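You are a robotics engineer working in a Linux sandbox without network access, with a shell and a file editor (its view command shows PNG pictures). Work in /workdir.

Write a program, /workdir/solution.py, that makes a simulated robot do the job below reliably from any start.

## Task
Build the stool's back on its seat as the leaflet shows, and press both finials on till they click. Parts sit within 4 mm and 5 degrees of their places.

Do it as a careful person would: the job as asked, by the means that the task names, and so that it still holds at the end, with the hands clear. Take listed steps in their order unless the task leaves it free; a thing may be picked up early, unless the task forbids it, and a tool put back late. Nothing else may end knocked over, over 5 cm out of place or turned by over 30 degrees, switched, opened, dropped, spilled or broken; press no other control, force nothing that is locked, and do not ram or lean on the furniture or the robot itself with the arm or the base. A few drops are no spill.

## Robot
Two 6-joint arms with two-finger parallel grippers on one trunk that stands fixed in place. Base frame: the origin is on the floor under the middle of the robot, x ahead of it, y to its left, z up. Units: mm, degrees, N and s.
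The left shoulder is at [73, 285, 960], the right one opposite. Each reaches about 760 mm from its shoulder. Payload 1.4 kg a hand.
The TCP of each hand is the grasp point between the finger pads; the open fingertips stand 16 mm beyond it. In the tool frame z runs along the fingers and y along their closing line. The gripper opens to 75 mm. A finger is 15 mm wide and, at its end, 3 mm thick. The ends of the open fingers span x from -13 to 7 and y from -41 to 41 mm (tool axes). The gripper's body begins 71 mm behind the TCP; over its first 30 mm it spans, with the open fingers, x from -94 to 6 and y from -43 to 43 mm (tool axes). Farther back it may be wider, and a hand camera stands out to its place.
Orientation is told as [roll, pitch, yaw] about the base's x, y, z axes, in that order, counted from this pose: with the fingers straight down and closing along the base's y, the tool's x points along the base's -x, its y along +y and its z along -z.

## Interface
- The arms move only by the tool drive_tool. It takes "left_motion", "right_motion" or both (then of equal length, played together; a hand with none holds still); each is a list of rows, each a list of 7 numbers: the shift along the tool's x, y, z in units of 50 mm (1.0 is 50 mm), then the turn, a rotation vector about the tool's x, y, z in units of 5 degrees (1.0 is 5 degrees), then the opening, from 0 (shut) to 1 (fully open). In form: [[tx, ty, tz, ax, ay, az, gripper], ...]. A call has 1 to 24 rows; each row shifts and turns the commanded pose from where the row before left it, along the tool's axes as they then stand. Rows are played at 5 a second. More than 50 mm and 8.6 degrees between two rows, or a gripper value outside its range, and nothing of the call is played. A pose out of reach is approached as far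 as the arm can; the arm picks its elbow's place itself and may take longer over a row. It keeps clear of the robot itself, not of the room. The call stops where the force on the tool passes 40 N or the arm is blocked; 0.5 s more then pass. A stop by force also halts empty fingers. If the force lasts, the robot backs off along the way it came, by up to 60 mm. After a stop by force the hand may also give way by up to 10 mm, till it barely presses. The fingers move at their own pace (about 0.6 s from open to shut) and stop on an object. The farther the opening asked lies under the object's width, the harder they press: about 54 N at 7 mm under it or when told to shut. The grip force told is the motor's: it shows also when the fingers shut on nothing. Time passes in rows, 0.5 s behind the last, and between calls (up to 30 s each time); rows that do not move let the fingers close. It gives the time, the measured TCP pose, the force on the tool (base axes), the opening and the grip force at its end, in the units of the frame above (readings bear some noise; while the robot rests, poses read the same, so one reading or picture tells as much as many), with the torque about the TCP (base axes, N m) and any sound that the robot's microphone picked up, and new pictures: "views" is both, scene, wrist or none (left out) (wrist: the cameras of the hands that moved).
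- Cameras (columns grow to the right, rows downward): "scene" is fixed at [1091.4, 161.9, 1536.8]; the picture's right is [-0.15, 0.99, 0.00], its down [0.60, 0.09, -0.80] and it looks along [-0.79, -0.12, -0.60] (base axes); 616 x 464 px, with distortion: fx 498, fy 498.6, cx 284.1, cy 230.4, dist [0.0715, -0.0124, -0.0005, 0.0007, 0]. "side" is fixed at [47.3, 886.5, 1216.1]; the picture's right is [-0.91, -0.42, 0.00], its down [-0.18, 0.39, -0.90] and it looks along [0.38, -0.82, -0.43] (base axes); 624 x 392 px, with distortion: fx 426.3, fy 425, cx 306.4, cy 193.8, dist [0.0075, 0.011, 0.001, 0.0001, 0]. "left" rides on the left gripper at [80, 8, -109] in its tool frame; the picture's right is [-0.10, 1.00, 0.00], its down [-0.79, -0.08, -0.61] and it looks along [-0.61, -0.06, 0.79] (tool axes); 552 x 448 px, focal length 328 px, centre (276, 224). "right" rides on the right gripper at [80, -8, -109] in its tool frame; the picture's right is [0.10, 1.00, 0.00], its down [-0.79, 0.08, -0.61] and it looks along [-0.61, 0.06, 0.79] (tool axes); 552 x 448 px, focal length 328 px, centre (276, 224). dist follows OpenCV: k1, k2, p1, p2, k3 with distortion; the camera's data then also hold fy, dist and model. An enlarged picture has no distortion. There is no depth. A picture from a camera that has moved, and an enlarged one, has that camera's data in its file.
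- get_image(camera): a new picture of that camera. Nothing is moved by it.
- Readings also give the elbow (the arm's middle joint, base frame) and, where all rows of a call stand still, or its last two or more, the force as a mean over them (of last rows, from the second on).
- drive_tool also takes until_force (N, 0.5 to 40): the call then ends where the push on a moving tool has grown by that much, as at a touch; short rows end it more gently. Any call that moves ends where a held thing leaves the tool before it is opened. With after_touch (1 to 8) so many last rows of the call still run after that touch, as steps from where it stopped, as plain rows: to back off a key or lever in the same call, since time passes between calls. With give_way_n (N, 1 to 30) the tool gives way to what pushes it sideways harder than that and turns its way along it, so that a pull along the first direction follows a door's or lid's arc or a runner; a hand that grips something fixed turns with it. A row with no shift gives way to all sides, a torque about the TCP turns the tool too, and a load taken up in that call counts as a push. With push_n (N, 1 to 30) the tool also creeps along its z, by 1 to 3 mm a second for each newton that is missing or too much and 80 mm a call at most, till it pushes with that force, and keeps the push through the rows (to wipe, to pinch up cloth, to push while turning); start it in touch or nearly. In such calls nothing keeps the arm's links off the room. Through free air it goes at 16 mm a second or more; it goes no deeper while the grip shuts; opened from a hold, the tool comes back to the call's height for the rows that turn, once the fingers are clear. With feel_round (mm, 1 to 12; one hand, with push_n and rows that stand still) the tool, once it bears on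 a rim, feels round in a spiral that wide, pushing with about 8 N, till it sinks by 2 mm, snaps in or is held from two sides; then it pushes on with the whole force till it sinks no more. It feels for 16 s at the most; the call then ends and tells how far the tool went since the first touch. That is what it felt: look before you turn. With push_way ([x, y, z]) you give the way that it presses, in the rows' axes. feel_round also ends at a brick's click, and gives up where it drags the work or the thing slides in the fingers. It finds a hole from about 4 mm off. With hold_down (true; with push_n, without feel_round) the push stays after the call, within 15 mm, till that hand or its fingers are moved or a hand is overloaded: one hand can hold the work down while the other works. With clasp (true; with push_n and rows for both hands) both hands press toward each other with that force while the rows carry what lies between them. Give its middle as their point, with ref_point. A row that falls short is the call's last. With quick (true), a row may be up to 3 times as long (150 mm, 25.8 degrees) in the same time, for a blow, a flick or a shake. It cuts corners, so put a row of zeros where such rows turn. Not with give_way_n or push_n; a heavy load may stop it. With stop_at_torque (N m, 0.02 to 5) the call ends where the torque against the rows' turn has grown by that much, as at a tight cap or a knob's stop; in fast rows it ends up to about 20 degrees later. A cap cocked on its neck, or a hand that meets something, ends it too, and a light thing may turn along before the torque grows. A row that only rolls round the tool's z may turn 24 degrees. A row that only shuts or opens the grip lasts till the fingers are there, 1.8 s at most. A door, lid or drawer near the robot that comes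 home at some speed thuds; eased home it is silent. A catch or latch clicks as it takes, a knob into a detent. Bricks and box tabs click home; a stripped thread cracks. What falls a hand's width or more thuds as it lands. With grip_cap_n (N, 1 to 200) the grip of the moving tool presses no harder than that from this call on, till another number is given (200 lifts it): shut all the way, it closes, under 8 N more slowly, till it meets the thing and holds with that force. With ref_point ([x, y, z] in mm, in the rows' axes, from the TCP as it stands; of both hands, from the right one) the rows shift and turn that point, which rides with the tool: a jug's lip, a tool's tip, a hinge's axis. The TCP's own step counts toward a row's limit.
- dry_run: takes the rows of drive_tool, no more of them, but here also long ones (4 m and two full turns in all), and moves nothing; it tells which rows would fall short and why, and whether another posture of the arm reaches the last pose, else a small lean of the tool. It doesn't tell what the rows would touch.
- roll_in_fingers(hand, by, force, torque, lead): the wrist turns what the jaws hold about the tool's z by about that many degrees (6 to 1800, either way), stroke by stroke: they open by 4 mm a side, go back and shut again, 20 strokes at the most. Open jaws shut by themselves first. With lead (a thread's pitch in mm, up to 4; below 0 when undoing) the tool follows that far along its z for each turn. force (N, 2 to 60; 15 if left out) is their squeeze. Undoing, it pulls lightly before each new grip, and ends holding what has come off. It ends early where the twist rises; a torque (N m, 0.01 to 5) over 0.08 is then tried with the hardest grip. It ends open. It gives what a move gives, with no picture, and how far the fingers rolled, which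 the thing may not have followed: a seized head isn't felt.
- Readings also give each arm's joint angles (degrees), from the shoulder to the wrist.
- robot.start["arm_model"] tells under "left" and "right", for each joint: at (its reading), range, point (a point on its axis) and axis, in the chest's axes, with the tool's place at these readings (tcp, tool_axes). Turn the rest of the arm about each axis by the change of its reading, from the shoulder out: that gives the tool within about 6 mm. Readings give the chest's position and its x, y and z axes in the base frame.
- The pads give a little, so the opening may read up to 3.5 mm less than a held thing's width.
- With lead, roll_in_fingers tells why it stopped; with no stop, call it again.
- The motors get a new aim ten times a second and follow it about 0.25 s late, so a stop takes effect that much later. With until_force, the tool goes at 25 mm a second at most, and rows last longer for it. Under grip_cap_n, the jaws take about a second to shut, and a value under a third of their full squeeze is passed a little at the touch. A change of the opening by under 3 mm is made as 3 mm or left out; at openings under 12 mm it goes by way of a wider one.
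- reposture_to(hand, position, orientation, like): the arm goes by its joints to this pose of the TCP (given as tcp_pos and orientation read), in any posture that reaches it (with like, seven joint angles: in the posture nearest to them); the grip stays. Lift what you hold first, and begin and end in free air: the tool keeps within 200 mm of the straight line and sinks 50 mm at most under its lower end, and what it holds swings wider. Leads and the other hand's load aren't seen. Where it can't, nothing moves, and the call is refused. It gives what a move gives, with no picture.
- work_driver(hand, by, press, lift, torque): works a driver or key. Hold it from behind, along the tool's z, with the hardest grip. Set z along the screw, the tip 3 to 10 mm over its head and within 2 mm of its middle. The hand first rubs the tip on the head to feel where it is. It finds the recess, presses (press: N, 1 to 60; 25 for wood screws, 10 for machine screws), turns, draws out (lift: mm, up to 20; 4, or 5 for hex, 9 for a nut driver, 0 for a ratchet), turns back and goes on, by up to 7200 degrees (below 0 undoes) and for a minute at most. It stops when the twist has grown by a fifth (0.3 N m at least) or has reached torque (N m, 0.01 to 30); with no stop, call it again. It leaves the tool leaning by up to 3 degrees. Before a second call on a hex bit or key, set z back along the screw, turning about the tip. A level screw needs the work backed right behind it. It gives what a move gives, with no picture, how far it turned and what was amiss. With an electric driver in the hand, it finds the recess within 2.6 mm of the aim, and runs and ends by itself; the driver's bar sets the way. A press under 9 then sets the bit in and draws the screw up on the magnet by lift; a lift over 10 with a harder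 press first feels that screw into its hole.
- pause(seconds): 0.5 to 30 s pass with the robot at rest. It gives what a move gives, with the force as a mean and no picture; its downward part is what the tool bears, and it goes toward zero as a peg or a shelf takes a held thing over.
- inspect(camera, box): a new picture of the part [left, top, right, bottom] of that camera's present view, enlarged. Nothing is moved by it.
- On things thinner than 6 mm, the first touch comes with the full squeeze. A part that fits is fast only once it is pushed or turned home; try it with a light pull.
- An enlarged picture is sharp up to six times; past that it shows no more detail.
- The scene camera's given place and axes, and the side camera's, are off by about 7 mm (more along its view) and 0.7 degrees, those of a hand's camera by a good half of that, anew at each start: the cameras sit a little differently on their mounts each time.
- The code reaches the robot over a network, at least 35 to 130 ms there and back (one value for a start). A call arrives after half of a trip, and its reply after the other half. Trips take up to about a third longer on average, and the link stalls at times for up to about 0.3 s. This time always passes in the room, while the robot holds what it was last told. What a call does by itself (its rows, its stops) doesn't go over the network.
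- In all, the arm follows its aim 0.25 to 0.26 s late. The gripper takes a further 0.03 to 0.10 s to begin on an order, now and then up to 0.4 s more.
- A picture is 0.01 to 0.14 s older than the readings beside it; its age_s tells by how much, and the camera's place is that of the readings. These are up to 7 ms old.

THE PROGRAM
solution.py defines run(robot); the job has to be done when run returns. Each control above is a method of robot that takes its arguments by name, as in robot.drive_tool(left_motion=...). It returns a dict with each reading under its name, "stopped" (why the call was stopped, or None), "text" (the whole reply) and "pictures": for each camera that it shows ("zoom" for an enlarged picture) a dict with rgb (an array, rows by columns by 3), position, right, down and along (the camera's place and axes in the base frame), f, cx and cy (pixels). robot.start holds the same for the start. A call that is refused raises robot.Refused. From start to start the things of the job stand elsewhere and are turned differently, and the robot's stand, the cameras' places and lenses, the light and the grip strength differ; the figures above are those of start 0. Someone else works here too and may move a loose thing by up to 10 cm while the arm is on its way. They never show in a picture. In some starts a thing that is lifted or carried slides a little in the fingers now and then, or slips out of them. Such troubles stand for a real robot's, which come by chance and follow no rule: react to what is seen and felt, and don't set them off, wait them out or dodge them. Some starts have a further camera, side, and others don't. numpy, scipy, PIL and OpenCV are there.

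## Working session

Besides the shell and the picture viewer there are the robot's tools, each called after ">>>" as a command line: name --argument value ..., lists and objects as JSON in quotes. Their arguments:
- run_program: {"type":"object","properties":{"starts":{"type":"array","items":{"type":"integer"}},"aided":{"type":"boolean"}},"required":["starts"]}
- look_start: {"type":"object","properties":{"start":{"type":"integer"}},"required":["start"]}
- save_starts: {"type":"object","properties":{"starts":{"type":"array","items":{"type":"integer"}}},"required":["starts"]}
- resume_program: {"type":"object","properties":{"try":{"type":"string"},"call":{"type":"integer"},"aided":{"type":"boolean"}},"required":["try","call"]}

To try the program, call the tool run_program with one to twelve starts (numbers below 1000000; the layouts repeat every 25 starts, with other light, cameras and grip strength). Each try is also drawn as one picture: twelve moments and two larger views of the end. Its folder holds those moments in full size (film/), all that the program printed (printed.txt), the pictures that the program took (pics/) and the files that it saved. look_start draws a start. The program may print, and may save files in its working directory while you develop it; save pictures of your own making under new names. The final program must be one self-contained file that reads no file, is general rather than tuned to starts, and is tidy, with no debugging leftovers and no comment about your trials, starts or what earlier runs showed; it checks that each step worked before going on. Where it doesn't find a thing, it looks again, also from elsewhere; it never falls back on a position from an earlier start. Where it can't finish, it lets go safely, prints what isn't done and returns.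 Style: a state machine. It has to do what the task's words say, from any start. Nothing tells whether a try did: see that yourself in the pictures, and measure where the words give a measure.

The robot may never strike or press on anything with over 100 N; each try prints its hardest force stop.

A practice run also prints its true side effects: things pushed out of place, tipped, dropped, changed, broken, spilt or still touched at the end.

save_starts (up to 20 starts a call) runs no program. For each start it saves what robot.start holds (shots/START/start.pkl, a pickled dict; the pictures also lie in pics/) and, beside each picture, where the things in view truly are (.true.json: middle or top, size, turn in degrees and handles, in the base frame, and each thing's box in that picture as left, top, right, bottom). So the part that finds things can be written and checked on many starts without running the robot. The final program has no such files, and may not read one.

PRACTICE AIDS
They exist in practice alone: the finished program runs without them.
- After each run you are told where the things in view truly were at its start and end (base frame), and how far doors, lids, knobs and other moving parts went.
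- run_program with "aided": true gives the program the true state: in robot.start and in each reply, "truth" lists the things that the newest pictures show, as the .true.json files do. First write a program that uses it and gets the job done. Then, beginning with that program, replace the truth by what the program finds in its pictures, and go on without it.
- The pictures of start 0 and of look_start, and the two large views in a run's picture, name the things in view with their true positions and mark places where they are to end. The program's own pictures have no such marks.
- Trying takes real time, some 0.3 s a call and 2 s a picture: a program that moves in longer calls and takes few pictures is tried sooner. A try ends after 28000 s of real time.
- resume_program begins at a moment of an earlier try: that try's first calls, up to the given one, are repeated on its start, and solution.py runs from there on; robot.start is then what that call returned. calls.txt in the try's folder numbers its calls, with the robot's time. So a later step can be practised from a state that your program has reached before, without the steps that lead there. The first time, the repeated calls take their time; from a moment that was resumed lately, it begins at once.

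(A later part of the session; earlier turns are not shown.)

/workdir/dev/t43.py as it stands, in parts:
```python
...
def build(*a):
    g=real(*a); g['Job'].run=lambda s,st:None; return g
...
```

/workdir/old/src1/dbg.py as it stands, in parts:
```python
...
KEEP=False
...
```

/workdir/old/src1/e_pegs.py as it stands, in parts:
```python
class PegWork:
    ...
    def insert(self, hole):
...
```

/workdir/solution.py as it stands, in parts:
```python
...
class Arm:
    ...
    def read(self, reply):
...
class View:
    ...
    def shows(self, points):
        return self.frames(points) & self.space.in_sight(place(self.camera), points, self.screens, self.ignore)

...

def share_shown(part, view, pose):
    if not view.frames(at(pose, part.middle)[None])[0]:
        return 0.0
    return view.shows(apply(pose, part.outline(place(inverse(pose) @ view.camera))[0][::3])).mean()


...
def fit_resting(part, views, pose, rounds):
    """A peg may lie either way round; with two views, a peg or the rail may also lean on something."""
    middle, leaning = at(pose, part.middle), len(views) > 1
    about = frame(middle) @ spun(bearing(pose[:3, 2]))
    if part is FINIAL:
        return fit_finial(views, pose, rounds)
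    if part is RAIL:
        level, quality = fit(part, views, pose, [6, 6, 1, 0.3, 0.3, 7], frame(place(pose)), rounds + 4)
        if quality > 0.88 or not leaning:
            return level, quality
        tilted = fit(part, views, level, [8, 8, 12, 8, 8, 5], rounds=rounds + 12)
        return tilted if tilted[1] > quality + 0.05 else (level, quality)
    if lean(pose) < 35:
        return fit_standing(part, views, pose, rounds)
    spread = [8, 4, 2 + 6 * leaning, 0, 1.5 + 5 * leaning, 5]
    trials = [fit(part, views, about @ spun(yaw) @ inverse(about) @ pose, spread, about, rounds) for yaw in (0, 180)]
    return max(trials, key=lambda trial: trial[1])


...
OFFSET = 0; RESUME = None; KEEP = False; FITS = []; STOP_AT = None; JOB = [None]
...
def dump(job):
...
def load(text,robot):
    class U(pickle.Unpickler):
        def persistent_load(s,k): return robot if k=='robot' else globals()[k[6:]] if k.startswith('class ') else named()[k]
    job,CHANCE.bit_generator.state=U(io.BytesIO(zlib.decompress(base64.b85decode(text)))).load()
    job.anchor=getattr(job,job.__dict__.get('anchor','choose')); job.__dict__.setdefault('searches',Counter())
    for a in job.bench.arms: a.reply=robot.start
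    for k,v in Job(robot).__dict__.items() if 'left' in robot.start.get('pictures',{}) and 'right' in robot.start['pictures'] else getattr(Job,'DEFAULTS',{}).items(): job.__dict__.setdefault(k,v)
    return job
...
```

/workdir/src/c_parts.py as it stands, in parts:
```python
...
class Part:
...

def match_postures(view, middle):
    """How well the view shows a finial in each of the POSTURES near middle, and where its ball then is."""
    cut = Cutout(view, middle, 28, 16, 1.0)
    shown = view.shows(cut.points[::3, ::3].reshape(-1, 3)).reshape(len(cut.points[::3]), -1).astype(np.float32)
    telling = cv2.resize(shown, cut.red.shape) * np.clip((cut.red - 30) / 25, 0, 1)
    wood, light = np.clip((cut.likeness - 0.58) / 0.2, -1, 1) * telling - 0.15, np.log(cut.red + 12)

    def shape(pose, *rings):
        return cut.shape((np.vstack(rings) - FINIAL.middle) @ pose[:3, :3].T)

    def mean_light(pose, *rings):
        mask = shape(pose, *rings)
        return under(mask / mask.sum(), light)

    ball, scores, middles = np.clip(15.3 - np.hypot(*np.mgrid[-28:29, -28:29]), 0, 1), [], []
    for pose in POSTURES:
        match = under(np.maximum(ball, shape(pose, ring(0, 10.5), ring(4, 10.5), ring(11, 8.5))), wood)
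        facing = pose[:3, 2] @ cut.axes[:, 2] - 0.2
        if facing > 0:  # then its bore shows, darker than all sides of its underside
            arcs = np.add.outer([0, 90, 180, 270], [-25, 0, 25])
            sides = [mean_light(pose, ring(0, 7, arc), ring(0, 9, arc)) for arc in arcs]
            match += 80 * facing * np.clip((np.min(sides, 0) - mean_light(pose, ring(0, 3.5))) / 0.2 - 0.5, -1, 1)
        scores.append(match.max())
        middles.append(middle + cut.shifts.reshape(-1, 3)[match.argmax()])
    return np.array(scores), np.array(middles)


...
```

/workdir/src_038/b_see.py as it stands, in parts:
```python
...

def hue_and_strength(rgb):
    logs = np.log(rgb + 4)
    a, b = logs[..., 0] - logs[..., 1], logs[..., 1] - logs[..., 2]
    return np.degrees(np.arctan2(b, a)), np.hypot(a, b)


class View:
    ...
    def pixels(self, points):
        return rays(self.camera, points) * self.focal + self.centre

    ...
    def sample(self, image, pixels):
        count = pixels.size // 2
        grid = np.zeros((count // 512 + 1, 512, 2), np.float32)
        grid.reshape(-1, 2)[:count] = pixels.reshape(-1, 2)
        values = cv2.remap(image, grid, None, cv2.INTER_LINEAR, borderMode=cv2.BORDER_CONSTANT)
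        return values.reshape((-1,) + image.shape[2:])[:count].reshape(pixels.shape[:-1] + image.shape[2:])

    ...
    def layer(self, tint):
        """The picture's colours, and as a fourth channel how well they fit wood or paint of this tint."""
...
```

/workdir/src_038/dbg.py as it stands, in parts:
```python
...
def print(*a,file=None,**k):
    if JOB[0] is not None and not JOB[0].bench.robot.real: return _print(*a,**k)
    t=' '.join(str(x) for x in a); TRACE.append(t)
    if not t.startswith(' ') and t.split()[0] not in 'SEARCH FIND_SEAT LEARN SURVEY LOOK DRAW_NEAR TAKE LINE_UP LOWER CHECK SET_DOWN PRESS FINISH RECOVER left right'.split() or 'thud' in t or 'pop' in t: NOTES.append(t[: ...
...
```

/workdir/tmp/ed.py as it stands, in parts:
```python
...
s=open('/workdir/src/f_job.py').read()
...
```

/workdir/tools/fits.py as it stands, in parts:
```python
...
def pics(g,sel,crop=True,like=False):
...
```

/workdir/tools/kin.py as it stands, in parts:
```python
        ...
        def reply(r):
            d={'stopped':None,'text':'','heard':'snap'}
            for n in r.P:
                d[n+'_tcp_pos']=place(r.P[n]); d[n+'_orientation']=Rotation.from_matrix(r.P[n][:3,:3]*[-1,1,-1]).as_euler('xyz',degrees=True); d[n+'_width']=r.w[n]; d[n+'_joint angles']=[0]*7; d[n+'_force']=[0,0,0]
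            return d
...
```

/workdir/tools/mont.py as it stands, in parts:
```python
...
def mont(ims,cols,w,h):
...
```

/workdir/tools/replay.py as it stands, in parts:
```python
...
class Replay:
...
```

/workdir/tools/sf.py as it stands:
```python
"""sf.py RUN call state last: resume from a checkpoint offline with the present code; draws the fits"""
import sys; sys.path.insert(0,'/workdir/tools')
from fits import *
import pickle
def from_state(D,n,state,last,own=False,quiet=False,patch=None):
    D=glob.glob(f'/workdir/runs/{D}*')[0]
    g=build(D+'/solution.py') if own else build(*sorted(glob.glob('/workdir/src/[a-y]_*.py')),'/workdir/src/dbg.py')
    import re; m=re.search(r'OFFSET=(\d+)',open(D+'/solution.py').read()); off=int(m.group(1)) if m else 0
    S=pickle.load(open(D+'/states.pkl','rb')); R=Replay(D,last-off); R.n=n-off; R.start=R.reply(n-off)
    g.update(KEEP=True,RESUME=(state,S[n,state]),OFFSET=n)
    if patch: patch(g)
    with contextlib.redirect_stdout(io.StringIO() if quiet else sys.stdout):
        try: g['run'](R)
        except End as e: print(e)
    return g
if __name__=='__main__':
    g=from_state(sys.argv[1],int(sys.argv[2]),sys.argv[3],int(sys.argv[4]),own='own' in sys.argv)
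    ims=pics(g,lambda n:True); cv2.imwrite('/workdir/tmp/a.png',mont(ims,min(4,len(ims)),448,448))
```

```bash
cd /workdir; awk '/finial/&&/LOOK|TAKE/&&!f{f=1} f' runs/039_start506/trace.txt | grep -v -E "RECOVER|tie|fit group|   lean" | cut -c1-160 | head -110
```

```text
TAKE #338 t=694 right finial no. 10 at [ -63.6 -381.9  -13. ] cost 49 tilt 20 head 3 -> (array([-55.,  35.,  15.]), 79)
   fit finial #341 r [ -82.3 -405.1  -18.6] moved [-9.1 -3.8 -1.4] lean 79.0@63 yaw 63.5 q 0.25
the finial is not seen in front of the hand
LOOK #342 t=715 
   fit finial #348 r [ -59.2 -380.5    6.3] moved [0. 0. 0.] lean 151.1@48 yaw -132.0 q 0.00
   fit finial #348 r [ -57.3 -399.4    6.3] moved [0. 0. 0.] lean 151.1@48 yaw -132.0 q 0.00
LOOK #348 t=723 
   fit finial #354 r [ -75.5 -295.5  -17.2] moved [-0.1 -0.8  0. ] lean 79.0@-140 yaw -140.1 q 0.88
   fit finial #354 r [ -75.9 -296.5  -17.2] moved [ 0.2 -0.1  0. ] lean 79.0@-140 yaw -140.8 q 0.85
TAKE #354 t=747 right finial no. 10 at [ -92.1 -309.4  -13. ] cost 26 tilt 29 head 39 -> (array([ -92., -100.,   22.]), 0)
   fit finial #357 r [ -77.1 -296.7  -16.1] moved [-1.6 -1.2  1.1] lean 79.0@-140 yaw -140.1 q 0.95
   approach right 1 miss [-5.4 -0.3 -1. ] bias [-0.   0.1 -0.2 -0.3 -0.1 -0.3]
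the hand does not get to the finial
LOOK #363 t=779 
   fit finial #369 r [ -73.9 -295.7  -17.2] moved [0.6 0.7 0. ] lean 79.0@-140 yaw -140.5 q 0.93
   fit finial #369 r [ -75.7 -296.2  -17.2] moved [ 0.9 -0.4  0. ] lean 79.0@-139 yaw -139.9 q 0.87
TAKE #369 t=789 right finial no. 10 at [ -90.6 -309.4  -13. ] cost 29 tilt 48 head 51 -> (array([ -92., -100.,   22.]), 0)
   fit finial #372 r [ -76.5 -296.3  -17.5] moved [-2.5 -0.5 -0.3] lean 79.0@-140 yaw -140.5 q 0.94
   approach right 1 miss [-5.1 -1.4 -1.3] bias [ 0.4 -0.1 -0.4  0.2  0.2 -0.4]
the hand does not get to the finial
LOOK #378 t=822 
   fit finial #384 r [ -74.5 -295.5  -17.2] moved [ 0.5 -0.2  0. ] lean 79.0@-140 yaw -140.6 q 0.92
   fit finial #384 r [ -75.3 -296.4  -17.2] moved [ 0.  -0.5  0. ] lean 79.0@-141 yaw -141.2 q 0.83
TAKE #384 t=832 right finial no. 10 at [ -91.2 -309.2  -13. ] cost 36 tilt 29 head 39 -> (array([ -92., -100.,   22.]), 0)
   fit finial #387 r [ -76.9 -296.2  -16.8] moved [-2.4 -0.7  0.4] lean 79.0@-140 yaw -140.6 q 0.95
   approach right 1 miss [-6.6 -1.2 -0.4] bias [ 0.   0.3 -0.3 -0.4 -0.2 -0.4]
the hand does not get to the finial
LOOK #393 t=865 
   fit finial #399 r [ -74.9 -295.1  -17.2] moved [-0.2  0.1  0. ] lean 79.0@-139 yaw -139.7 q 0.88
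   fit finial #399 r [ -75.8 -296.5  -17.2] moved [ 0.2 -0.6  0. ] lean 79.0@-140 yaw -140.5 q 0.85
TAKE #399 t=874 right finial no. 10 at [ -91.4 -309.1  -13. ] cost 35 tilt -34 head -127 -> (array([-92., -35.,  22.]), 0)
   fit finial #403 r [ -76.4 -297.2  -17. ] moved [-1.5 -2.1  0.2] lean 79.0@-139 yaw -139.7 q 0.94
   approach right 3 miss [ 1.7 -0.6 -2.1] bias [ 0.4 -1.3  0.2  0.4  0.4  0.4]
   grip 8 w 28.8 F [-1.4 -0.9  2.8]
   grip 200 w 28.0 F [-1.6 -0.6  2.7]
SET_DOWN #410 t=922 
   release: off [-0.6  2.3  4.9] lean 0.9@-142 yaw 60.2 F [0.8 0.7 0.3] w 28.5
LOOK #418 t=942 
   fit finial #426 l [-80.2 -54.1  10.8] moved [ 1.3 -0.4  0. ] lean 79.0@122 yaw 122.3 q 0.67
   fit finial #426 l [-83.6 -54.8  10.8] moved [-0.2 -1.5  0. ] lean 79.0@112 yaw 112.9 q 0.56
TAKE #426 t=957 right finial no. 10 at [-85.3 -43.8  15. ] cost 26 tilt 39 head -237 -> (array([ -92., -100.,   22.]), 0)
   fit finial #431 r [-108.1  -11.9   16.7] moved [-11.4  13.6   5.9] lean 79.0@-57 yaw -57.7 q 0.74
   approach right 2 miss [-0.3 -0.4 -1.2] bias [-0.  -0.2 -0.5  1.   0.  -0.2]
   grip 8 w 28.0 F [ 0.1 -0.9  2.3]
   grip 200 w 27.5 F [ 1.  -0.3  3.6]
SET_DOWN #437 t=1012 
   release: off [-0.6 -0.4 -5.3] lean 0.8@118 yaw -59.8 F [ 0.7 -0.3  0.1] w 28.0
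LOOK #446 t=1035 
   fit finial #452 r [-99.2 -82.3  10.8] moved [-1.2 -0.3  0. ] lean 79.0@-60 yaw -60.8 q 0.93
   fit finial #452 r [-100.5  -84.9   10.8] moved [-0.  -0.9  0. ] lean 79.0@-60 yaw -60.6 q 0.88
TAKE #452 t=1045 right finial no. 10 at [ -88.7 -101.1   15. ] cost 25 tilt -33 head -60 -> (array([-92., -35.,  22.]), 0)
   fit finial #456 r [-101.4  -84.5   11.6] moved [-2.2 -2.3  0.8] lean 79.0@-60 yaw -60.8 q 0.94
   approach right 2 miss [-0.8 -0.4 -1. ] bias [ 0.1  0.1 -0.7  0.7  0.2 -0.2]
   grip 8 w 29.0 F [ 0.1 -1.9  4.4]
   grip 200 w 28.0 F [-0.2 -1.9  4.4]
SET_DOWN #462 t=1084 
   release: off [-0.5  6.   5.1] lean 1.3@-128 yaw 52.7 F [ 0.5 -0.1  1.6] w 28.8
LOOK #469 t=1102 
   fit finial #477 l [-81.3 -50.6  10.8] moved [ 0.1 -1.1  0. ] lean 79.0@119 yaw 119.9 q 0.68
   fit finial #477 l [-84.4 -51.5  10.8] moved [-0.  -1.1  0. ] lean 79.0@115 yaw 115.1 q 0.57
TAKE #477 t=1117 left finial no. 10 at [-92.1 -31.9  15. ] cost 23 tilt 48 head -60 -> (array([-92., 100.,  22.]), 0)
   fit finial #480 l [-80.5 -56.   17.7] moved [ 0.8 -5.4  6.9] lean 79.0@119 yaw 119.9 q 0.75
   approach left 3 miss [ 0.2  1.  -0.3] bias [ 0.3 -0.4 -0.3  0.5  0.1  0. ]
   grip 8 w 28.8 F [-1.6  2.6  2.3]
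   grip 200 w 28.0 F [-1.2  2.6  2.4]
SET_DOWN #487 t=1169 
   release: off [-1.3 -1.7 -1.7] lean 0.7@71 yaw -97.1 F [ 0.1  0.  -0.8] w 28.5
LOOK #495 t=1188 
   fit finial #501 l [-88.1  85.6  10.8] moved [-1.5  2.7  0. ] lean 79.0@118 yaw 118.3 q 0.64
   fit finial #501 l [-68.   59.1  10.8] moved [-0.6  0.6 -0. ] lean 79.0@120 yaw 120.1 q 0.12
the finial is not where it was
SEARCH #502 t=1213 
LOOK #505 t=1218 
   fit finial #511 l [-99.9  98.7  -0. ] moved [-2.2 -1.6  0. ] lean 0.0@0 yaw 2.4 q 0.75
   fit finial #511 l [-90.4  77.4  -0. ] moved [ 1.2 -0.   0. ] lean 0.0@0 yaw -2.1 q 0.17
LOOK #511 t=1235 
   fit finial #517 r [ 121.3 -481.   -17.2] moved [-0.  0.  0.] lean 79.0@-154 yaw -154.4 q 0.93
   fit finial #517 r [ 119.6 -480.7  -17.2] moved [-0.5 -1.2  0. ] lean 79.0@-153 yaw -153.6 q 0.90
TAKE #517 t=1259 right finial no. 11 at [ 101.9 -490.3  -13. ] cost 26 tilt 43 head 25 -> (array([ -92., -100.,   22.]), 0)
   fit finial #520 r [ 120.  -480.9  -18.6] moved [-1.3  0.1 -1.4] lean 79.0@-154 yaw -154.4 q 0.93
   approach right 2 miss [-1.3 -0.7 -0.7] bias [ 0.4  0.4 -0.9  0.7  0.2 -0.4]
   grip 8 w 28.5 F [-4.6  1.1  4. ]
   grip 200 w 28.0 F [-3.9  0.8  3.9]
SET_DOWN #526 t=1291 
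   release: off [-2.5  4.   4.4] lean 1.3@-67 yaw -67.5 F [ 1.2 -1.6  1.8] w 28.8
LOOK #533 t=1309 
   fit finial #541 r [-89.1 -97.6   0. ] moved [-1.2 -1.   0. ] lean 0.0@0 yaw -0.6 q 0.89
   fit finial #541 r [-90.5 -98.3   0. ] moved [-0.7 -1.1  0. ] lean 0.0@0 yaw -0.4 q 0.85
TAKE #541 t=1323 left finial no. 11 at [-89.1 -97.6  22. ] cost 5 tilt 15 head -60 -> left finial
   fit finial #546 l [-90.9 -98.8   2. ] moved [-1.8 -1.2  2. ] lean 0.0@0 yaw -0.6 q 0.83
   approach left 1 miss [ 1.5 -0.  -0.5] bias [ 0.1  0.1 -0.3  0.4  0.1 -0. ]
   grip 8 w 29.0 F [-0.4  1.3  1.8]
   grip 200 w 28.2 F [0.1 0.1 3.2]
LINE_UP #551 t=1351 
   fit finial #557 lr [ 47.4 120.4 198.1] moved [-0.4 -2.2  0.1] lean 0.9@77 yaw -15.0 q 0.80
   fit finial #557 lr [ 47.4 120.4 198.1] moved [-0.4 -2.2  0.1] lean 0.8@82 yaw -15.0 q 0.80
   approach left 3 miss [ 0.1 -0.1  0.9] bias [ 0.3  0.  -0.3  0.4  0.2  0.2]
   fit finial #562 lr [ 48.9 124.2 180.2] moved [ 0.7  1.5 -0.7] lean 0.8@5 yaw -15.2 q 0.80
   approach left 1 miss [ 0.5 -0.  -0.6] bias [ 0.3 -0.2 -0.   0.2  0.3  0.3]
   fit finial #565 lr [ 49.2 122.5 179.4] moved [-0.1 -0.2 -0.1] lean 0.6@152 yaw -15.1 q 0.79
LOWER #565 t=1377 
   sink: tcp off [-0.6  0.2  0.8] turn [-0.2 -0.1 -0.2] F [-1.5  0.9  3.5] w 28.2
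PRESS #566 t=1381 
  SOUND 569 heard snap
   release: off [-1.   0.3  0.4] lean 0.3@77 yaw -15.2 F [-0.1 -0.3  1.4] w 28.2
TAKE #572 t=1394 right finial no. 12 at [-100.1   98.8   22. ] cost 6 tilt 20 head 53 -> right finial
   fit finial #577 r [-97.9  97.8  -0.8] moved [ 2.3 -0.9 -0.8] lean 0.0@0 yaw 1.2 q 0.69
   approach right 3 miss [-0.3  0.9  0.1] bias [-0.2 -0.1 -0.5  0.8 -0.1 -0.2]
   grip 8 w 29.0 F [-2.4 -4.9  1. ]
   grip 200 w 28.2 F [-1.3 -3.   1. ]
```

```bash
cd /workdir; rm -f tmp/a.png; cat > tmp/r3.py <<'E'
import sys,time; sys.path.insert(0,'/workdir/tools')
from sf import *
ims=[]; like=[]
for n,st,last in((418,'look',426),(469,'look',477),(495,'look',501),(533,'look',541)):
    def patch(g):
        g['STOP_AT']=lambda s,name: s.bench.robot.n>n
        mp=g['match_postures']
        def f(view,middle):
            r=mp(view,middle); cut=g['Cutout'](view,middle,28,16,1.0)
            if len(like)<2*(1+[418,469,495,533].index(n)):
                a=view.sample(view.rgb,view.pixels(cut.points))[:,:,::-1]; b=cv2.cvtColor((cut.likeness*255).astype(np.uint8),cv2.COLOR_GRAY2BGR)
                like.append((cv2.resize(np.vstack([a[::-1,::-1],b[::-1,::-1]]),(220,440),interpolation=cv2.INTER_CUBIC),'%d st %d best %d'%(n,r[0][0],r[0].max())))
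            return r
        g['match_postures']=f
    g=from_state('039_start506',n,st,last,patch=patch,quiet=True,own=True)
    g['FITS']=g['FITS'][:2]; ims+=[(cv2.resize(a,(220,220)),l) for a,l in pics(g,lambda n:True)]
cv2.imwrite('/workdir/tmp/a.png',np.vstack([mont(ims,8,220,220),mont(like,8,220,440)]))
E
python tmp/r3.py
```

```text
(no output)
```

View /workdir/tmp/a.png

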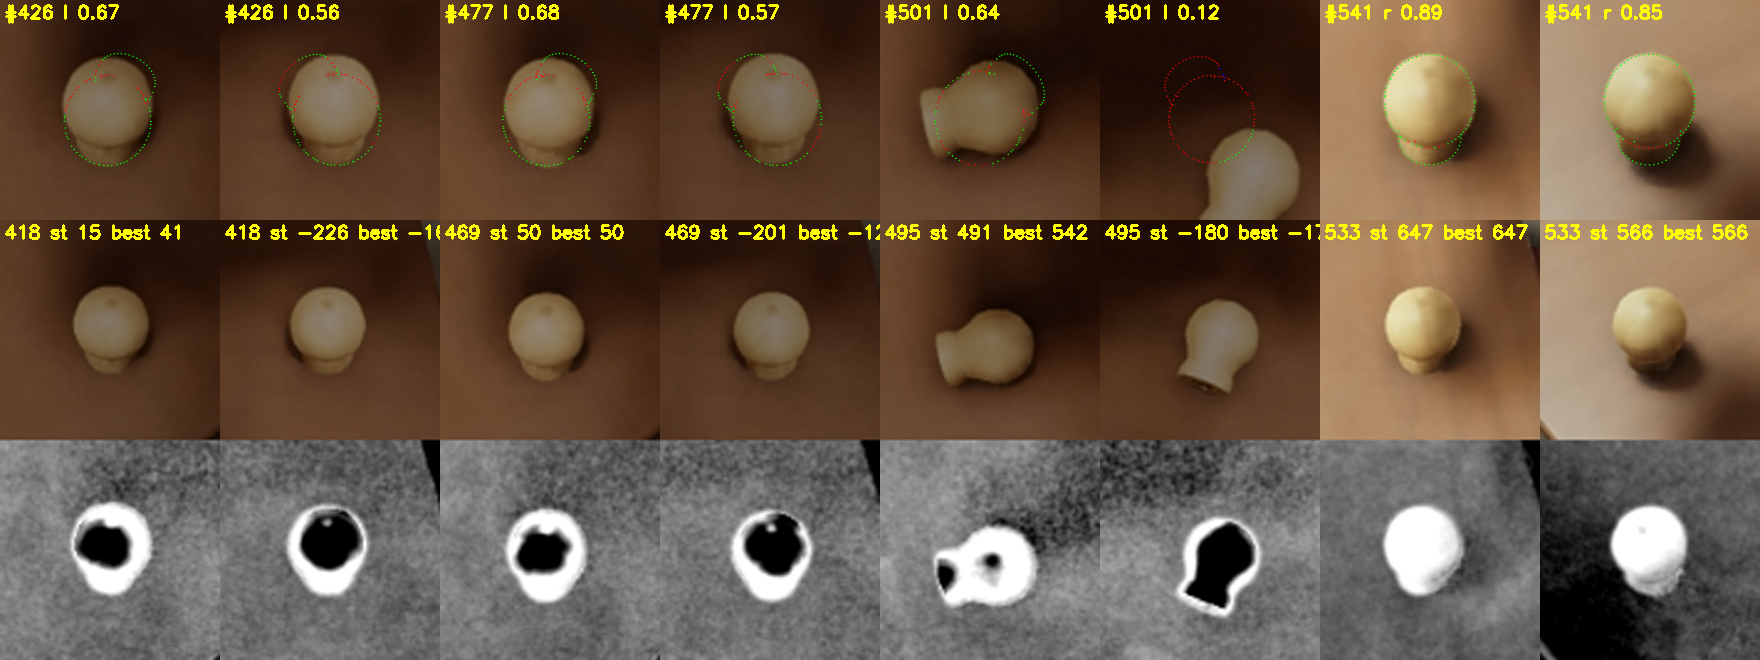

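```bash
cd /workdir; sed -n 3,4p runs/039_start506/trace.txt | grep -o "white.*\]"; cat > tmp/r4.py <<'E'
import sys,time; sys.path.insert(0,'/workdir/tools')
from sf import *
for n,st,last in((418,'look',426),(495,'look',501)):
    def patch(g):
        g['STOP_AT']=lambda s,name: s.bench.robot.n>n
        mp=g['match_postures']; c=[0]
        def f(view,middle):
            r=mp(view,middle); cut=g['Cutout'](view,middle,28,16,1.0); c[0]+=1
            if c[0]<3:
                a=view.sample(view.layer('glossy'),view.pixels(cut.points)); raw=view.sample(view.rgb,view.pixels(cut.points))
                i,j=np.unravel_index(cv2.GaussianBlur(a[...,1],(0,0),5).argmax(),a.shape[:2])
                for d in (0,5,10,13,25,35):
                    p=a[i,max(j-d,0)]; h,s=g['hue_and_strength'](p[:3]); print(n,d,raw[i,max(j-d,0)],p[:3].round(),'hue %.0f str %.2f like %.2f'%(h,s,p[3]),file=sys.stderr)
            return r
        g['match_postures']=f
    g=from_state('039_start506',n,st,last,patch=patch,quiet=True,own=True)
E
python tmp/r4.py; grep -h -o "white.*\]" runs/03[3-9]*/trace.txt | tr -d 'white[]' | python -c "
import sys,numpy as np
W=np.array([[float(x) for x in l.split()] for l in sys.stdin]); print(len(W),np.percentile(W,[0,5,50,95,100],axis=0))"
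```

```text
white [112.1 100.   87.8]
white [103.  102.5  94.5]
120 [[101.3    98.9    82.4  ]
 [105.495  99.59   84.995]
 [111.    100.7    88.4  ]
 [114.7   102.2    93.   ]
 [118.    103.1    95.9  ]]418 0 [131 116  99] [116. 116. 112.] hue 81 str 0.03 like 0.00
418 5 [128 114  92] [114. 114. 105.] hue 87 str 0.08 like 0.00
418 10 [122 102  72] [108. 102.  82.] hue 76 str 0.22 like 0.47
418 13 [114  92  60] [102.  93.  68.] hue 73 str 0.31 like 1.00
418 25 [58 32 17] [52. 32. 19.] hue 46 str 0.63 like 0.46
418 35 [62 35 18] [55. 35. 21.] hue 47 str 0.61 like 0.50
418 0 [141 129 116] [125. 128. 131.] hue -133 str 0.03 like 0.00
418 5 [137 121 100] [122. 121. 114.] hue 82 str 0.06 like 0.00
418 10 [132 114  85] [118. 114.  97.] hue 78 str 0.16 like 0.00
418 13 [128 106  75] [112. 104.  83.] hue 71 str 0.23 like 0.54
418 25 [69 41 23] [62. 41. 26.] hue 46 str 0.55 like 0.47
418 35 [70 41 22] [62. 40. 25.] hue 47 str 0.58 like 0.50
495 0 [125 104  71] [111. 104.  81.] hue 75 str 0.25 like 0.71
495 5 [124 104  72] [111. 105.  83.] hue 76 str 0.23 like 0.58
495 10 [119  97  63] [106.  97.  72.] hue 72 str 0.30 like 1.00
495 13 [113  89  56] [101.  89.  63.] hue 69 str 0.34 like 1.00
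495 25 [46 20  8] [41. 21. 10.] hue 44 str 0.84 like 0.41
495 35 [55 27 12] [49. 27. 14.] hue 47 str 0.78 like 0.50
495 0 [130 118 105] [115. 118. 119.] hue -151 str 0.02 like 0.00
495 5 [128 115  97] [114. 114. 110.] hue 91 str 0.04 like 0.00
495 10 [124 108  85] [111. 109.  97.] hue 78 str 0.11 like 0.00
495 13 [120 103  74] [107. 103.  84.] hue 78 str 0.19 like 0.22
495 25 [79 48 28] [70. 48. 32.] hue 47 str 0.51 like 0.48
495 35 [80 49 29] [71. 49. 33.] hue 46 str 0.51 like 0.47
```

```bash
cd /workdir; cat > tmp/r5.py <<'E'
import sys,time,os; sys.path.insert(0,'/workdir/tools')
from sf import *
import pickle
runs=sorted(glob.glob('runs/03[689]_start*'))[int(sys.argv[1])::2]; out=[]
class Stop(Exception): pass
for D in runs:
    S=pickle.load(open(D+'/states.pkl','rb')); keys=sorted(S); T=open(D+'/trace.txt').read()
    g=build(D+'/solution.py'); R=Replay(D,10**9)
    import re
    for m in re.finditer(r'LOOK #(\d+) .*\n +fit finial #(\d+) ',T):
        n,last=int(m.group(1)),int(m.group(2))
        R.n=n; R.start=R.reply(n); g.update(KEEP=False,RESUME=('look',S[n,'look']),OFFSET=n,STOP_AT=lambda s,name: s.bench.robot.n>n)
        def ff(views,pose,rounds):
            middle=g['at'](pose,g['FINIAL'].middle); views=[v for v in views if g['share_shown'](g['FINIAL'],v,pose)>.6] or views; cuts=[]
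            for v in views:
                cut=g['Cutout'](v,middle,28,16,1.0); shown=v.shows(cut.points[::3,::3].reshape(-1,3)).reshape(len(cut.points[::3]),-1).astype(np.float32)
                cuts.append(dict(cut.__dict__,shown=shown,rgb=v.sample(v.rgb,v.pixels(cut.points))))
            out.append((D[5:],n,float(g['lean'](pose)),middle,cuts)); raise KeyboardInterrupt
        g['fit_finial']=ff
        with contextlib.redirect_stdout(io.StringIO()):
            try: g['run'](R)
            except (KeyboardInterrupt,End): pass
    pickle.dump(out,open('tmp/cuts%s.pkl'%sys.argv[1],'wb'))
print(len(out))
E
(OMP_NUM_THREADS=1 timeout 500 python tmp/r5.py 0 > tmp/r5_0.txt 2>&1 &) ; (OMP_NUM_THREADS=1 timeout 500 python tmp/r5.py 1 > tmp/r5_1.txt 2>&1 &) ; awk '/finial/&&/LOOK|TAKE/&&!f{f=1} f' runs/039_start508/trace.txt | grep -v -E "RECOVER|tie|fit group|   lean" | cut -c1-160 | head -120
```

```text
TAKE #353 t=735 right finial no. 10 at [ -67.7 -273.4  -13. ] cost 54 tilt 46 head -6 -> (array([-55., -35.,  15.]), 79)
   fit finial #356 r [ -74.4 -251.   -15.3] moved [-7.9  0.9  1.9] lean 79.0@-93 yaw -93.0 q 0.92
   approach right 2 miss [0.5 0.7 0.2] bias [-0.4 -0.1  0.6 -1.  -0.6 -0.1]
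   grip 8 w 38.0 F [-1.9 -0.2  2.1]
   grip 200 w 36.8 F [-2.  -0.2  2.1]
SET_DOWN #362 t=770 
   release: off [12.   1.9  9.1] lean 80.0@-140 yaw -142.8 F [-4.2 -3.6  0.7] w 37.2
LOOK #371 t=792 
   fit finial #377 r [-21.5 -19.1  10.8] moved [-0.2 -0.6 -0. ] lean 79.0@-144 yaw -144.1 q 0.85
   fit finial #377 r [-23.4 -19.6  10.8] moved [-0.4 -1.8 -0. ] lean 79.0@-145 yaw -145.6 q 0.84
TAKE #377 t=801 right finial no. 10 at [-39.  -31.8  15. ] cost 26 tilt 44 head 35 -> (array([ -92., -100.,   22.]), 0)
   fit finial #380 r [-23.9 -18.   12.9] moved [-2.3  1.1  2.1] lean 79.0@-144 yaw -144.1 q 0.87
   approach right 2 miss [ 1.1 -1.  -1. ] bias [ 0.2 -0.4  1.  -1.1 -0.4 -0.1]
the hand does not get to the finial
LOOK #386 t=833 
   fit finial #392 r [-20.5 -20.   10.8] moved [-1.3 -1.4  0. ] lean 79.0@-144 yaw -144.7 q 0.83
   fit finial #392 r [-23.8 -19.3  10.8] moved [ 0.  -1.4  0. ] lean 79.0@-145 yaw -145.7 q 0.92
TAKE #392 t=842 left finial no. 10 at [-41.7 -31.5  15. ] cost 31 tilt -33 head -157 -> (array([-92.,  35.,  22.]), 0)
   fit finial #398 l [-24.  -23.6  12.6] moved [-0.2 -4.3  1.8] lean 79.0@-145 yaw -145.7 q 0.94
   approach left 2 miss [-0.4 -1.   1.2] bias [-0.2  0.5 -1.3  1.  -0.   0.3]
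   grip 8 w 28.8 F [-1.7  1.8  2.1]
   grip 200 w 28.0 F [-0.  -2.6  2.7]
SET_DOWN #404 t=886 
   release: off [ 2.  -2.2  4.1] lean 0.3@-158 yaw -52.6 F [-0.9  0.5  0.6] w 28.8
LOOK #411 t=904 
   fit finial #419 r [-85.8  40.8  -0. ] moved [-0.6 -1.5  0. ] lean 0.0@0 yaw 0.3 q 0.95
   fit finial #419 r [-90.8  42.1  -0. ] moved [ 0.  -1.1  0. ] lean 0.0@0 yaw 0.4 q 0.90
TAKE #419 t=918 right finial no. 10 at [-85.8  40.8  22. ] cost 7 tilt 25 head 37 -> right finial
   fit finial #422 r [-88.5  40.5   0.6] moved [-2.7 -0.4  0.6] lean 0.0@0 yaw 0.3 q 0.82
   approach right 4 miss [ 1.  -0.9 -0.4] bias [ 0.5 -1.1  1.8 -1.4 -0.3 -0. ]
   grip 8 w 28.8 F [-2.9 -3.1  1.4]
   grip 200 w 28.0 F [-2.8 -3.1  1.8]
LINE_UP #430 t=952 
   fit finial #436 rl [  50.1 -114.   203.8] moved [-1.8  4.7  2.3] lean 0.9@-21 yaw 14.9 q 0.84
   fit finial #436 rl [  50.1 -114.   203.9] moved [-2.   4.9  2.5] lean 0.4@55 yaw 14.9 q 0.83
   approach right 3 miss [2.6 1.5 1.2] bias [ 0.1 -2.7  3.7 -2.3 -0.4 -0.3]
   fit finial #441 rl [  50.8 -123.   179.7] moved [-0.4 -1.7 -1.5] lean 0.8@-163 yaw 14.9 q 0.84
   approach right 5 miss [2.7 1.3 4.1] bias [ 0.1 -3.2  4.  -2.6 -0.4 -0.3]
   fit finial #448 rl [  51.1 -122.3  184. ] moved [ 0.1 -0.7 -0.1] lean 0.5@177 yaw 15.2 q 0.86
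   approach right 5 miss [4.6 1.5 6.9] bias [-0.  -3.5  3.9 -2.9 -0.6 -0.5]
   fit finial #455 rl [  52.6 -120.7  186.7] moved [-0.5  0.6 -0.2] lean 1.7@-165 yaw 15.1 q 0.86
   approach right 5 miss [3.7 0.4 5.7] bias [-0.2 -3.5  4.1 -2.9 -0.8 -0.6]
   fit finial #462 rl [  52.2 -122.6  185.7] moved [ 0.3 -0.3  0. ] lean 0.7@-157 yaw 14.7 q 0.84
   approach right 5 miss [4.5 0.7 6.8] bias [-0.1 -3.5  4.  -2.8 -0.9 -0.4]
   fit finial #469 rl [  53.7 -123.5  187.9] moved [ 0.8 -1.   1.2] lean 1.5@144 yaw 15.0 q 0.85
   approach right 5 miss [ 6.1  1.6 10.8] bias [-0.2 -3.6  3.8 -3.1 -0.9 -0.5]
the right finial cannot be lined up
   grip 200 w 28.0 F [8.3 1.8 2.8]
LINE_UP #477 t=1069 
   fit finial #483 rl [  54.5 -120.3  201.4] moved [-0.4  2.   0.5] lean 1.5@150 yaw 14.9 q 0.88
   fit finial #483 rl [  54.4 -120.7  201.5] moved [-0.7  2.   0.6] lean 2.4@134 yaw 14.9 q 0.92
   approach right 5 miss [4.4 0.5 6.5] bias [-0.1 -3.6  4.3 -2.9 -0.8 -0.4]
   fit finial #490 rl [  52.8 -123.2  186. ] moved [ 0.2 -0.8 -0.5] lean 0.7@178 yaw 15.0 q 0.90
   approach right 5 miss [4.5 0.8 6.7] bias [ 0.  -3.5  4.  -2.7 -0.9 -0.3]
   fit finial #497 rl [  52.4 -121.9  186.8] moved [-0.5  0.2  0.2] lean 1.1@176 yaw 15.1 q 0.90
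   approach right 5 miss [ 6.8  2.1 10.8] bias [-0.1 -3.7  4.  -2.7 -0.9 -0.4]
the right finial cannot be lined up
   grip 200 w 28.0 F [9.  1.7 2.7]
LINE_UP #505 t=1135 
   fit finial #511 rl [  53.5 -122.6  197.4] moved [ 0.3  1.  -0.4] lean 2.8@12 yaw -0.5 q 0.86
   fit finial #511 rl [  54.2 -122.7  197.5] moved [-0.6  0.8 -0.3] lean 1.3@171 yaw -0.5 q 0.87
   approach right 5 miss [5.4 1.  8.3] bias [-0.1 -3.1  3.1 -2.4 -1.  -0.2]
   fit finial #518 rl [  53.3 -122.5  186.9] moved [-0.5 -0.7 -1.4] lean 1.6@-168 yaw -0.1 q 0.84
   approach right 5 miss [5.  1.  7.1] bias [ 0.  -3.1  3.2 -2.5 -0.9 -0.2]
   fit finial #525 rl [  53.6 -121.9  187.3] moved [ 0.  -0.1  0.2] lean 1.8@-173 yaw 0.1 q 0.72
   approach right 5 miss [4.9 1.4 7.7] bias [-0.1 -3.   3.3 -2.3 -1.2 -0.1]
   fit finial #532 rl [  53.  -121.   187.9] moved [0.  0.4 0.2] lean 0.6@-158 yaw 0.0 q 0.84
   approach right 5 miss [4.4 1.1 6.3] bias [-0.2 -3.   3.1 -2.4 -1.2 -0.2]
   fit finial #539 rl [  53.  -122.   186.8] moved [ 0.3 -0.   0.5] lean 1.0@149 yaw 0.0 q 0.71
   approach right 5 miss [5.1 0.9 7.5] bias [-0.3 -2.9  3.  -2.4 -1.3 -0.1]
   fit finial #546 rl [  53.1 -121.3  187.2] moved [-0.4  0.6 -0.3] lean 1.3@-172 yaw 0.1 q 0.82
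   approach right 5 miss [7.8 1.1 9.9] bias [-0.2 -3.   3.  -2.9 -1.4  0. ]
the right finial cannot be lined up
   grip 200 w 28.0 F [8.3 1.6 2.4]
SET_DOWN #554 t=1256 
   release: off [ 4.1 -5.9  7.1] lean 0.7@118 yaw 14.2 F [ 0.1  0.5 -1.6] w 28.4
LOOK #560 t=1271 
   fit finial #568 r [ -81.8 -108.     0. ] moved [-1.1 -1.2  0. ] lean 0.0@0 yaw -0.2 q 0.89
   fit finial #568 r [ -85. -106.    0.] moved [-0.2 -2.5  0. ] lean 0.0@0 yaw -0.8 q 0.91
TAKE #568 t=1284 right finial no. 10 at [ -85. -106.   22.] cost 7 tilt 25 head 21 -> right finial
   fit finial #571 r [ -85.9 -108.3    1.5] moved [-0.9 -2.3  1.5] lean 0.0@0 yaw -0.8 q 0.76
   approach right 4 miss [ 0.7 -0.9 -0.4] bias [ 0.5 -1.2  1.7 -1.4 -1.2  0.2]
   grip 8 w 28.8 F [-2.9 -1.4  1.2]
   grip 200 w 28.4 F [-2.5 -1.5  1.3]
LINE_UP #579 t=1317 
   fit finial #585 rl [  53.3 -114.2  202.7] moved [-0.3  5.5  0.1] lean 0.6@163 yaw 14.3 q 0.87
   fit finial #585 rl [  53.3 -114.1  202.6] moved [-0.3  5.6  0.1] lean 0.8@166 yaw 14.3 q 0.87
   approach right 5 miss [4.6 0.4 5.7] bias [-0.3 -3.2  3.9 -2.6 -1.6 -0.3]
   fit finial #592 rl [  52.6 -124.1  184.6] moved [-0.1 -1.7 -1.1] lean 0.7@-178 yaw 14.6 q 0.91
   approach right 5 miss [4.5 0.3 7.2] bias [ 0.1 -3.1  3.8 -2.5 -1.4 -0.1]
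   fit finial #599 rl [  52.6 -123.4  186.5] moved [-0.3 -0.8 -0.7] lean 1.6@-166 yaw 15.0 q 0.91
   approach right 5 miss [5.2 0.4 7.8] bias [-0.1 -3.3  3.9 -2.8 -1.8 -0.1]
   fit finial #606 rl [  54.3 -122.7  187.8] moved [ 0.8 -0.3 -0. ] lean 1.4@178 yaw 14.7 q 0.93
   approach right 5 miss [4.8 0.4 8.1] bias [-0.  -3.4  3.7 -3.  -1.4 -0. ]
   fit finial #613 rl [  52.  -122.3  188.3] moved [-0.6  0.   0.2] lean 0.4@-88 yaw 15.1 q 0.91
   approach right 5 miss [3.6 1.8 6.7] bias [ 0.1 -3.1  3.4 -2.7 -1.5 -0.1]
   fit finial #620 rl [  51.3 -120.3  187. ] moved [-1.   0.4  0.2] lean 2.1@-151 yaw 15.3 q 0.90
   approach right 5 miss [4.7 1.9 6.7] bias [-0.1 -3.4  3.7 -2.9 -1.7 -0.2]
   fit finial #627 rl [  53.5 -121.1  186.7] moved [ 0.4 -0.1  0. ] lean 1.1@-175 yaw 15.3 q 0.92
   approach right 5 miss [5.9 1.7 9.9] bias [-0.2 -3.3  3.7 -2.8 -1.5 -0.1]
the right finial cannot be lined up
   grip 200 w 28.0 F [6.2 1.3 1.4]
LINE_UP #635 t=1456 
   fit finial #641 rl [  53.5 -122.1  201. ] moved [-0.1  0.9  0.9] lean 0.4@136 yaw 15.0 q 0.83
   fit finial #641 rl [  53.6 -122.1  201. ] moved [-0.2  0.9  1. ] lean 0.6@173 yaw 15.0 q 0.84
   approach right 5 miss [4.7 1.6 8. ] bias [-0.3 -3.4  3.6 -3.  -1.7 -0.2]
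   fit finial #648 rl [  52.5 -121.5  187.4] moved [-0.3 -0.2 -0.6] lean 0.9@175 yaw 15.4 q 0.78
   approach right 5 miss [5.  1.3 7.6] bias [-0.2 -3.3  3.6 -2.8 -1.7 -0.2]
   fit finial #655 rl [  53.7 -122.2  187.1] moved [ 0.4 -0.5 -0.5] lean 0.9@170 yaw 15.3 q 0.66
   fit finial #655 rl [  54.  -122.4  187.2] moved [ 0.2 -0.5 -0.5] lean 2.6@167 yaw 15.3 q 0.67
   approach right 5 miss [5.4 1.6 8.5] bias [-0.3 -3.2  3.4 -2.6 -1.5 -0.1]
   fit finial #662 rl [  53.5 -121.1  188.1] moved [-0.4  0.  -0.4] lean 1.9@-163 yaw 15.1 q 0.84
   approach right 5 miss [ 8.3  1.7 10.6] bias [-0.3 -3.4  3.5 -2.9 -1.5 -0.3]
the right finial cannot be lined up
   grip 200 w 28.0 F [8.8 1.8 2.5]
LINE_UP #670 t=1538 
   fit finial #676 rl [  54.4 -122.1  199.9] moved [0.9 0.5 1.1] lean 0.4@-177 yaw 14.7 q 0.83
   fit finial #676 rl [  54.4 -122.2  199.8] moved [1.5 0.7 0.9] lean 1.1@32 yaw 14.7 q 0.85
   approach right 5 miss [4.6 2.5 7.7] bias [-0.4 -3.3  3.6 -2.8 -1.5 -0.3]
   fit finial #683 rl [  52.6 -120.6  186.7] moved [-0.8 -0.5 -1.1] lean 2.5@-155 yaw 14.9 q 0.88
```

```bash
cd /workdir; grep -E "SHORT|STOPPED|approach right|LEANT" runs/039_start508/trace.txt | cut -c1-150 | awk '{sub(/miss.*bias/,"bias")} 1' | head -44; grep -n -E "SHORT 698" -A14 runs/039_start508/trace.txt | grep -E "SHORT|approach" | cut -c1-170; cat tmp/r5_?.txt
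```

```text
   approach right 3 bias [ 0.2 -0.3 -0.3  0.1  0.  -0.1]
   approach right 3 bias [-0.1 -0.1  0.1 -0.5 -0.1  0. ]
   approach right 3 bias [-0.  -0.1  0.1 -0.5 -0.2 -0. ]
   approach right 3 bias [-0.  -0.4 -0.  -0.  -0.3 -0.1]
   approach right 3 bias [ 0.1 -0.1  0.3 -0.5 -0.4 -0. ]
   approach right 2 bias [ 0.  -0.2  0.  -0.1 -0.5 -0.1]
   approach right 3 bias [ 0.2 -0.6  0.9 -0.7 -0.1 -0.1]
   approach right 2 bias [ 0.2 -0.4  0.7 -0.6 -0.2  0.1]
   approach right 2 bias [ 0.  -0.2 -0.1  0.2 -0.3  0.1]
   approach right 2 bias [ 0.1 -0.3  0.7 -0.7 -0.3  0.1]
   approach right 1 bias [ 0.1 -0.3  0.6 -0.6 -0.3  0.3]
   approach right 1 bias [-0.  -0.3  0.3 -0.1 -0.2  0.1]
   approach right 2 bias [-0.  -0.3  0.3 -0.3 -0.3  0.2]
   approach right 2 bias [-0.2 -0.3 -0.   0.3 -0.3  0.2]
   approach right 1 bias [-0.1 -0.4  0.2 -0.  -0.3 -0. ]
   approach right 1 bias [-0.1 -0.5  0.5 -0.5 -0.2  0. ]
   approach right 1 bias [-0.1 -0.3  0.2 -0.  -0.1  0. ]
   approach right 3 bias [ 0.3 -0.7  0.7 -1.  -0.1  0. ]
   approach right 3 bias [ 0.1 -0.7  0.9 -1.5  0.1  0.1]
   approach right 1 bias [ 0.  -0.6  1.  -1.6 -0.1  0.2]
   approach right 3 bias [-0.   0.2  0.1 -0.4 -0.6  0.1]
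   approach right 3 bias [-0.2 -0.5  0.7 -1.4 -0.6  0. ]
   approach right 1 bias [-0.2 -0.5  0.9 -1.6 -0.6  0. ]
   approach right 2 bias [-0.4 -0.1  0.6 -1.  -0.6 -0.1]
   approach right 2 bias [ 0.2 -0.4  1.  -1.1 -0.4 -0.1]
   approach right 4 bias [ 0.5 -1.1  1.8 -1.4 -0.3 -0. ]
   approach right 3 bias [ 0.1 -2.7  3.7 -2.3 -0.4 -0.3]
   approach right 5 bias [ 0.1 -3.2  4.  -2.6 -0.4 -0.3]
   approach right 5 bias [-0.  -3.5  3.9 -2.9 -0.6 -0.5]
   approach right 5 bias [-0.2 -3.5  4.1 -2.9 -0.8 -0.6]
   approach right 5 bias [-0.1 -3.5  4.  -2.8 -0.9 -0.4]
   approach right 5 bias [-0.2 -3.6  3.8 -3.1 -0.9 -0.5]
   approach right 5 bias [-0.1 -3.6  4.3 -2.9 -0.8 -0.4]
   approach right 5 bias [ 0.  -3.5  4.  -2.7 -0.9 -0.3]
   approach right 5 bias [-0.1 -3.7  4.  -2.7 -0.9 -0.4]
   approach right 5 bias [-0.1 -3.1  3.1 -2.4 -1.  -0.2]
   approach right 5 bias [ 0.  -3.1  3.2 -2.5 -0.9 -0.2]
   approach right 5 bias [-0.1 -3.   3.3 -2.3 -1.2 -0.1]
   approach right 5 bias [-0.2 -3.   3.1 -2.4 -1.2 -0.2]
   approach right 5 bias [-0.3 -2.9  3.  -2.4 -1.3 -0.1]
   approach right 5 bias [-0.2 -3.   3.  -2.9 -1.4  0. ]
   approach right 4 bias [ 0.5 -1.2  1.7 -1.4 -1.2  0.2]
   approach right 5 bias [-0.3 -3.2  3.9 -2.6 -1.6 -0.3]
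   approach right 5 bias [ 0.1 -3.1  3.8 -2.5 -1.4 -0.1]
490:SHORT 698 right row 11 (row 11: the arm can't take that pose from this posture; short by 3.0 mm and 0.0 degrees)
498-   approach right 2 miss [-0.5 -0.9 -0.9] bias [ 0.1 -0.4  0.1 -0.2 -0.1 -0. ]
```

```bash
cd /workdir; python - <<'E'
import glob,re,numpy as np
for f in sorted(glob.glob('runs/03[3-9]_start*/trace.txt')):
    B=np.array([[float(x) for x in m.split()] for m in re.findall(r'bias \[(.*?)\]',open(f).read())])
    n=len(re.findall('approach \w+ 5',open(f).read()))
    if n>1: print(f[5:17],n,abs(B).max(0))
E
```

```text
039_start508 28 [0.7 3.8 4.3 3.2 1.8 0.6]<stdin>:4: SyntaxWarning: invalid escape sequence '\w'
```

```bash
cd /workdir; cat tmp/r5_?.txt; python tmp/q.py 039_start506 354 362 2>&1 | cut -c1-200; python tmp/q.py 039_start506 369 375 2>&1 | tail -5 | cut -c1-200;  python tmp/q.py 039_start508 377 384 2>&1 | tail -7| cut -c1-200; grep -A1 -E "^(left|right) [0-9]" runs/039_start508/trace.txt | cut -c1-200
```

```text
aim [  3.8   1.2 128.4  48.2  79.9 -47.4] joints [  4.1   0.5 129.8  46.9  80.6 -47. ] err [ 0.1  0.5 -0.6 -2.5  1.7 -1.2] [ 0.2 -0.2  0.3] foot [-357.6 -349.1  196.3] goal [  2.7  14.8 152.6  -8.8  7
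     [ 292.5 -271.   797.9] [ -1.4  -1.3 154.1   6.2  69.4 -35.7] gap 13 as read 11 ball 47
355 drive_tool 6 [290.3, -271.6, 795.0] [ -0.6  -0.7 154.1   6.3  70.6 -36. ] [3.5, 0.1, -1.4] 56.0 true gap to plinth 27 ball 47 
356 pause 0 [291.5, -271.4, 795.5] [ -0.8  -0.8 154.1   6.   70.3 -35.8] [3.3, -0.2, -1.0] 56.0 true gap to plinth 27 ball 47 
     [ 307.4 -260.8  761.9] [  1.7  11.8 152.9  -5.8  71.  -32.8] gap 29 as read 27 ball 47
358 drive_tool 9 [301.8, -261.1, 759.5] [  1.8  11.7 153.8  -6.2  71.  -33.1] [-3.3, -0.6, 1.9] 56.0 true gap to plinth 35 ball 50 
     [ 312.2 -258.3  751.3] [  2.6  15.5 152.3  -9.3  71.7 -32. ] gap 6 as read 31 ball 47
359 drive_tool 13 [303.2, -258.5, 753.2] [  2.5  14.  153.4  -7.9  71.4 -32. ] [-7.3, -2.1, 13.7] 55.8 true gap to plinth 35 ball 50 
360 pause 0 [303.2, -258.5, 753.2] [  2.4  14.  153.3  -7.8  71.3 -32. ] [-7.3, -0.9, 14.7] 55.8 true gap to plinth 35 ball 50 
     [ 303.2 -258.5  753.2] [  2.4  14.  153.3  -7.8  71.3 -32. ] gap 10 as read 23 ball 47
361 drive_tool 3 [303.0, -258.4, 753.2] [  2.4  14.  153.4  -7.9  71.3 -31.8] [-0.5, -1.1, 8.5] 55.8 true gap to plinth 35 ball 50 
     [ 303.2 -258.5  753.2] [  2.4  14.  153.3  -7.8  71.3 -32. ] gap 10 as read 23 ball 47
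362 drive_tool 3 [297.8, -253.7, 755.0] [  2.6  13.4 153.5  -6.5  70.1 -31.1] [-4.8, 0.2, 12.1] 74.2 true gap to plinth 35 ball 50 
     [ 306.  -263.7  757.5] [-12.4  17.6 160.  -21.1  46.9 -52.1] gap 18 as read 44 ball 46
373 drive_tool 9 [301.7, -262.2, 757.4] [-12.6  17.5 161.1 -21.9  46.3 -52.4] [-3.1, -0.8, 3.6] 55.8 true gap to plinth 32 ball 56 
     [ 313.4 -257.5  749.9] [-10.2  21.2 159.3 -26.   47.9 -49.5] gap 3 as read 44 ball 46
374 drive_tool 13 [305.5, -257.9, 751.9] [-11.2  20.1 160.8 -25.7  47.  -49.2] [-10.7, -5.4, 16.7] 55.5 true gap to plinth 29 ball 56 
375 pause 0 [305.5, -257.9, 751.9] [-11.2  20.1 160.8 -25.7  47.  -49.2] [-10.2, -5.6, 16.2] 55.5 true gap to plinth 30 ball 56 
     [458.  -81.5 790.9] [ 26.8  31.  122.7 -17.7  83.   -5.9] gap 26 as read 44 ball 46
381 drive_tool 9 [458.8, -85.6, 793.9] [ 26.3  30.4 121.8 -15.3  83.1  -6.2] [-2.3, -2.4, 2.4] 56.0 true gap to plinth 35 ball 50 
     [465.  -76.8 782.3] [ 27.1  33.7 120.6 -18.4  83.6  -5.6] gap 5 as read 44 ball 46
382 drive_tool 13 [466.4, -81.5, 785.8] [ 26.5  33.  119.9 -16.2  83.6  -6. ] [-4.1, -2.3, 2.0] 56.0 true gap to plinth 35 ball 50 
     [462.9 -75.4 783. ] [ 27.3  33.4 121.2 -19.   83.4  -5.6] gap 7 as read 44 ball 46
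383 drive_tool 14 [463.4, -79.7, 786.0] [ 26.8  32.7 120.6 -16.7  83.3  -5.9] [-2.5, -2.2, 2.8] 56.0 true gap to plinth 35 ball 50 
384 pause 0 [463.5, -79.5, 786.1] [ 26.8  32.7 120.5 -16.6  83.4  -5.9] [-2.8, -2.6, 2.5] 56.0 true gap to plinth 35 ball 50 
left 7 zero [-0.6  0.1 -0.4  1.9 -0.9 -1.4] foot [-439.6  350.4  189.5] lens [-2.3 -3.2 -1.2 -0.3  0.2  0.1] sag [ 0.4 -0.2  0.1] white [111.  101.9  87.1] 7:0.4 7:0.4 7:0.5 7:0.6 6:0.4 8:1.2 6:1.3
right 6 zero [-0.7 -0.1  0.8 -0.3  0.  -2. ] foot [-444.7 -246.1  192.5] lens [ 1.1 -2.5  7.1 -0.1 -0.  -0.1] sag [-0.3 -0.4  0.1] white [107.5 101.7  90.8] 8:0.4 8:1.0 7:1.0 8:1.1 7:0.9 6:1.8
SURVEY #43 t=68 
```

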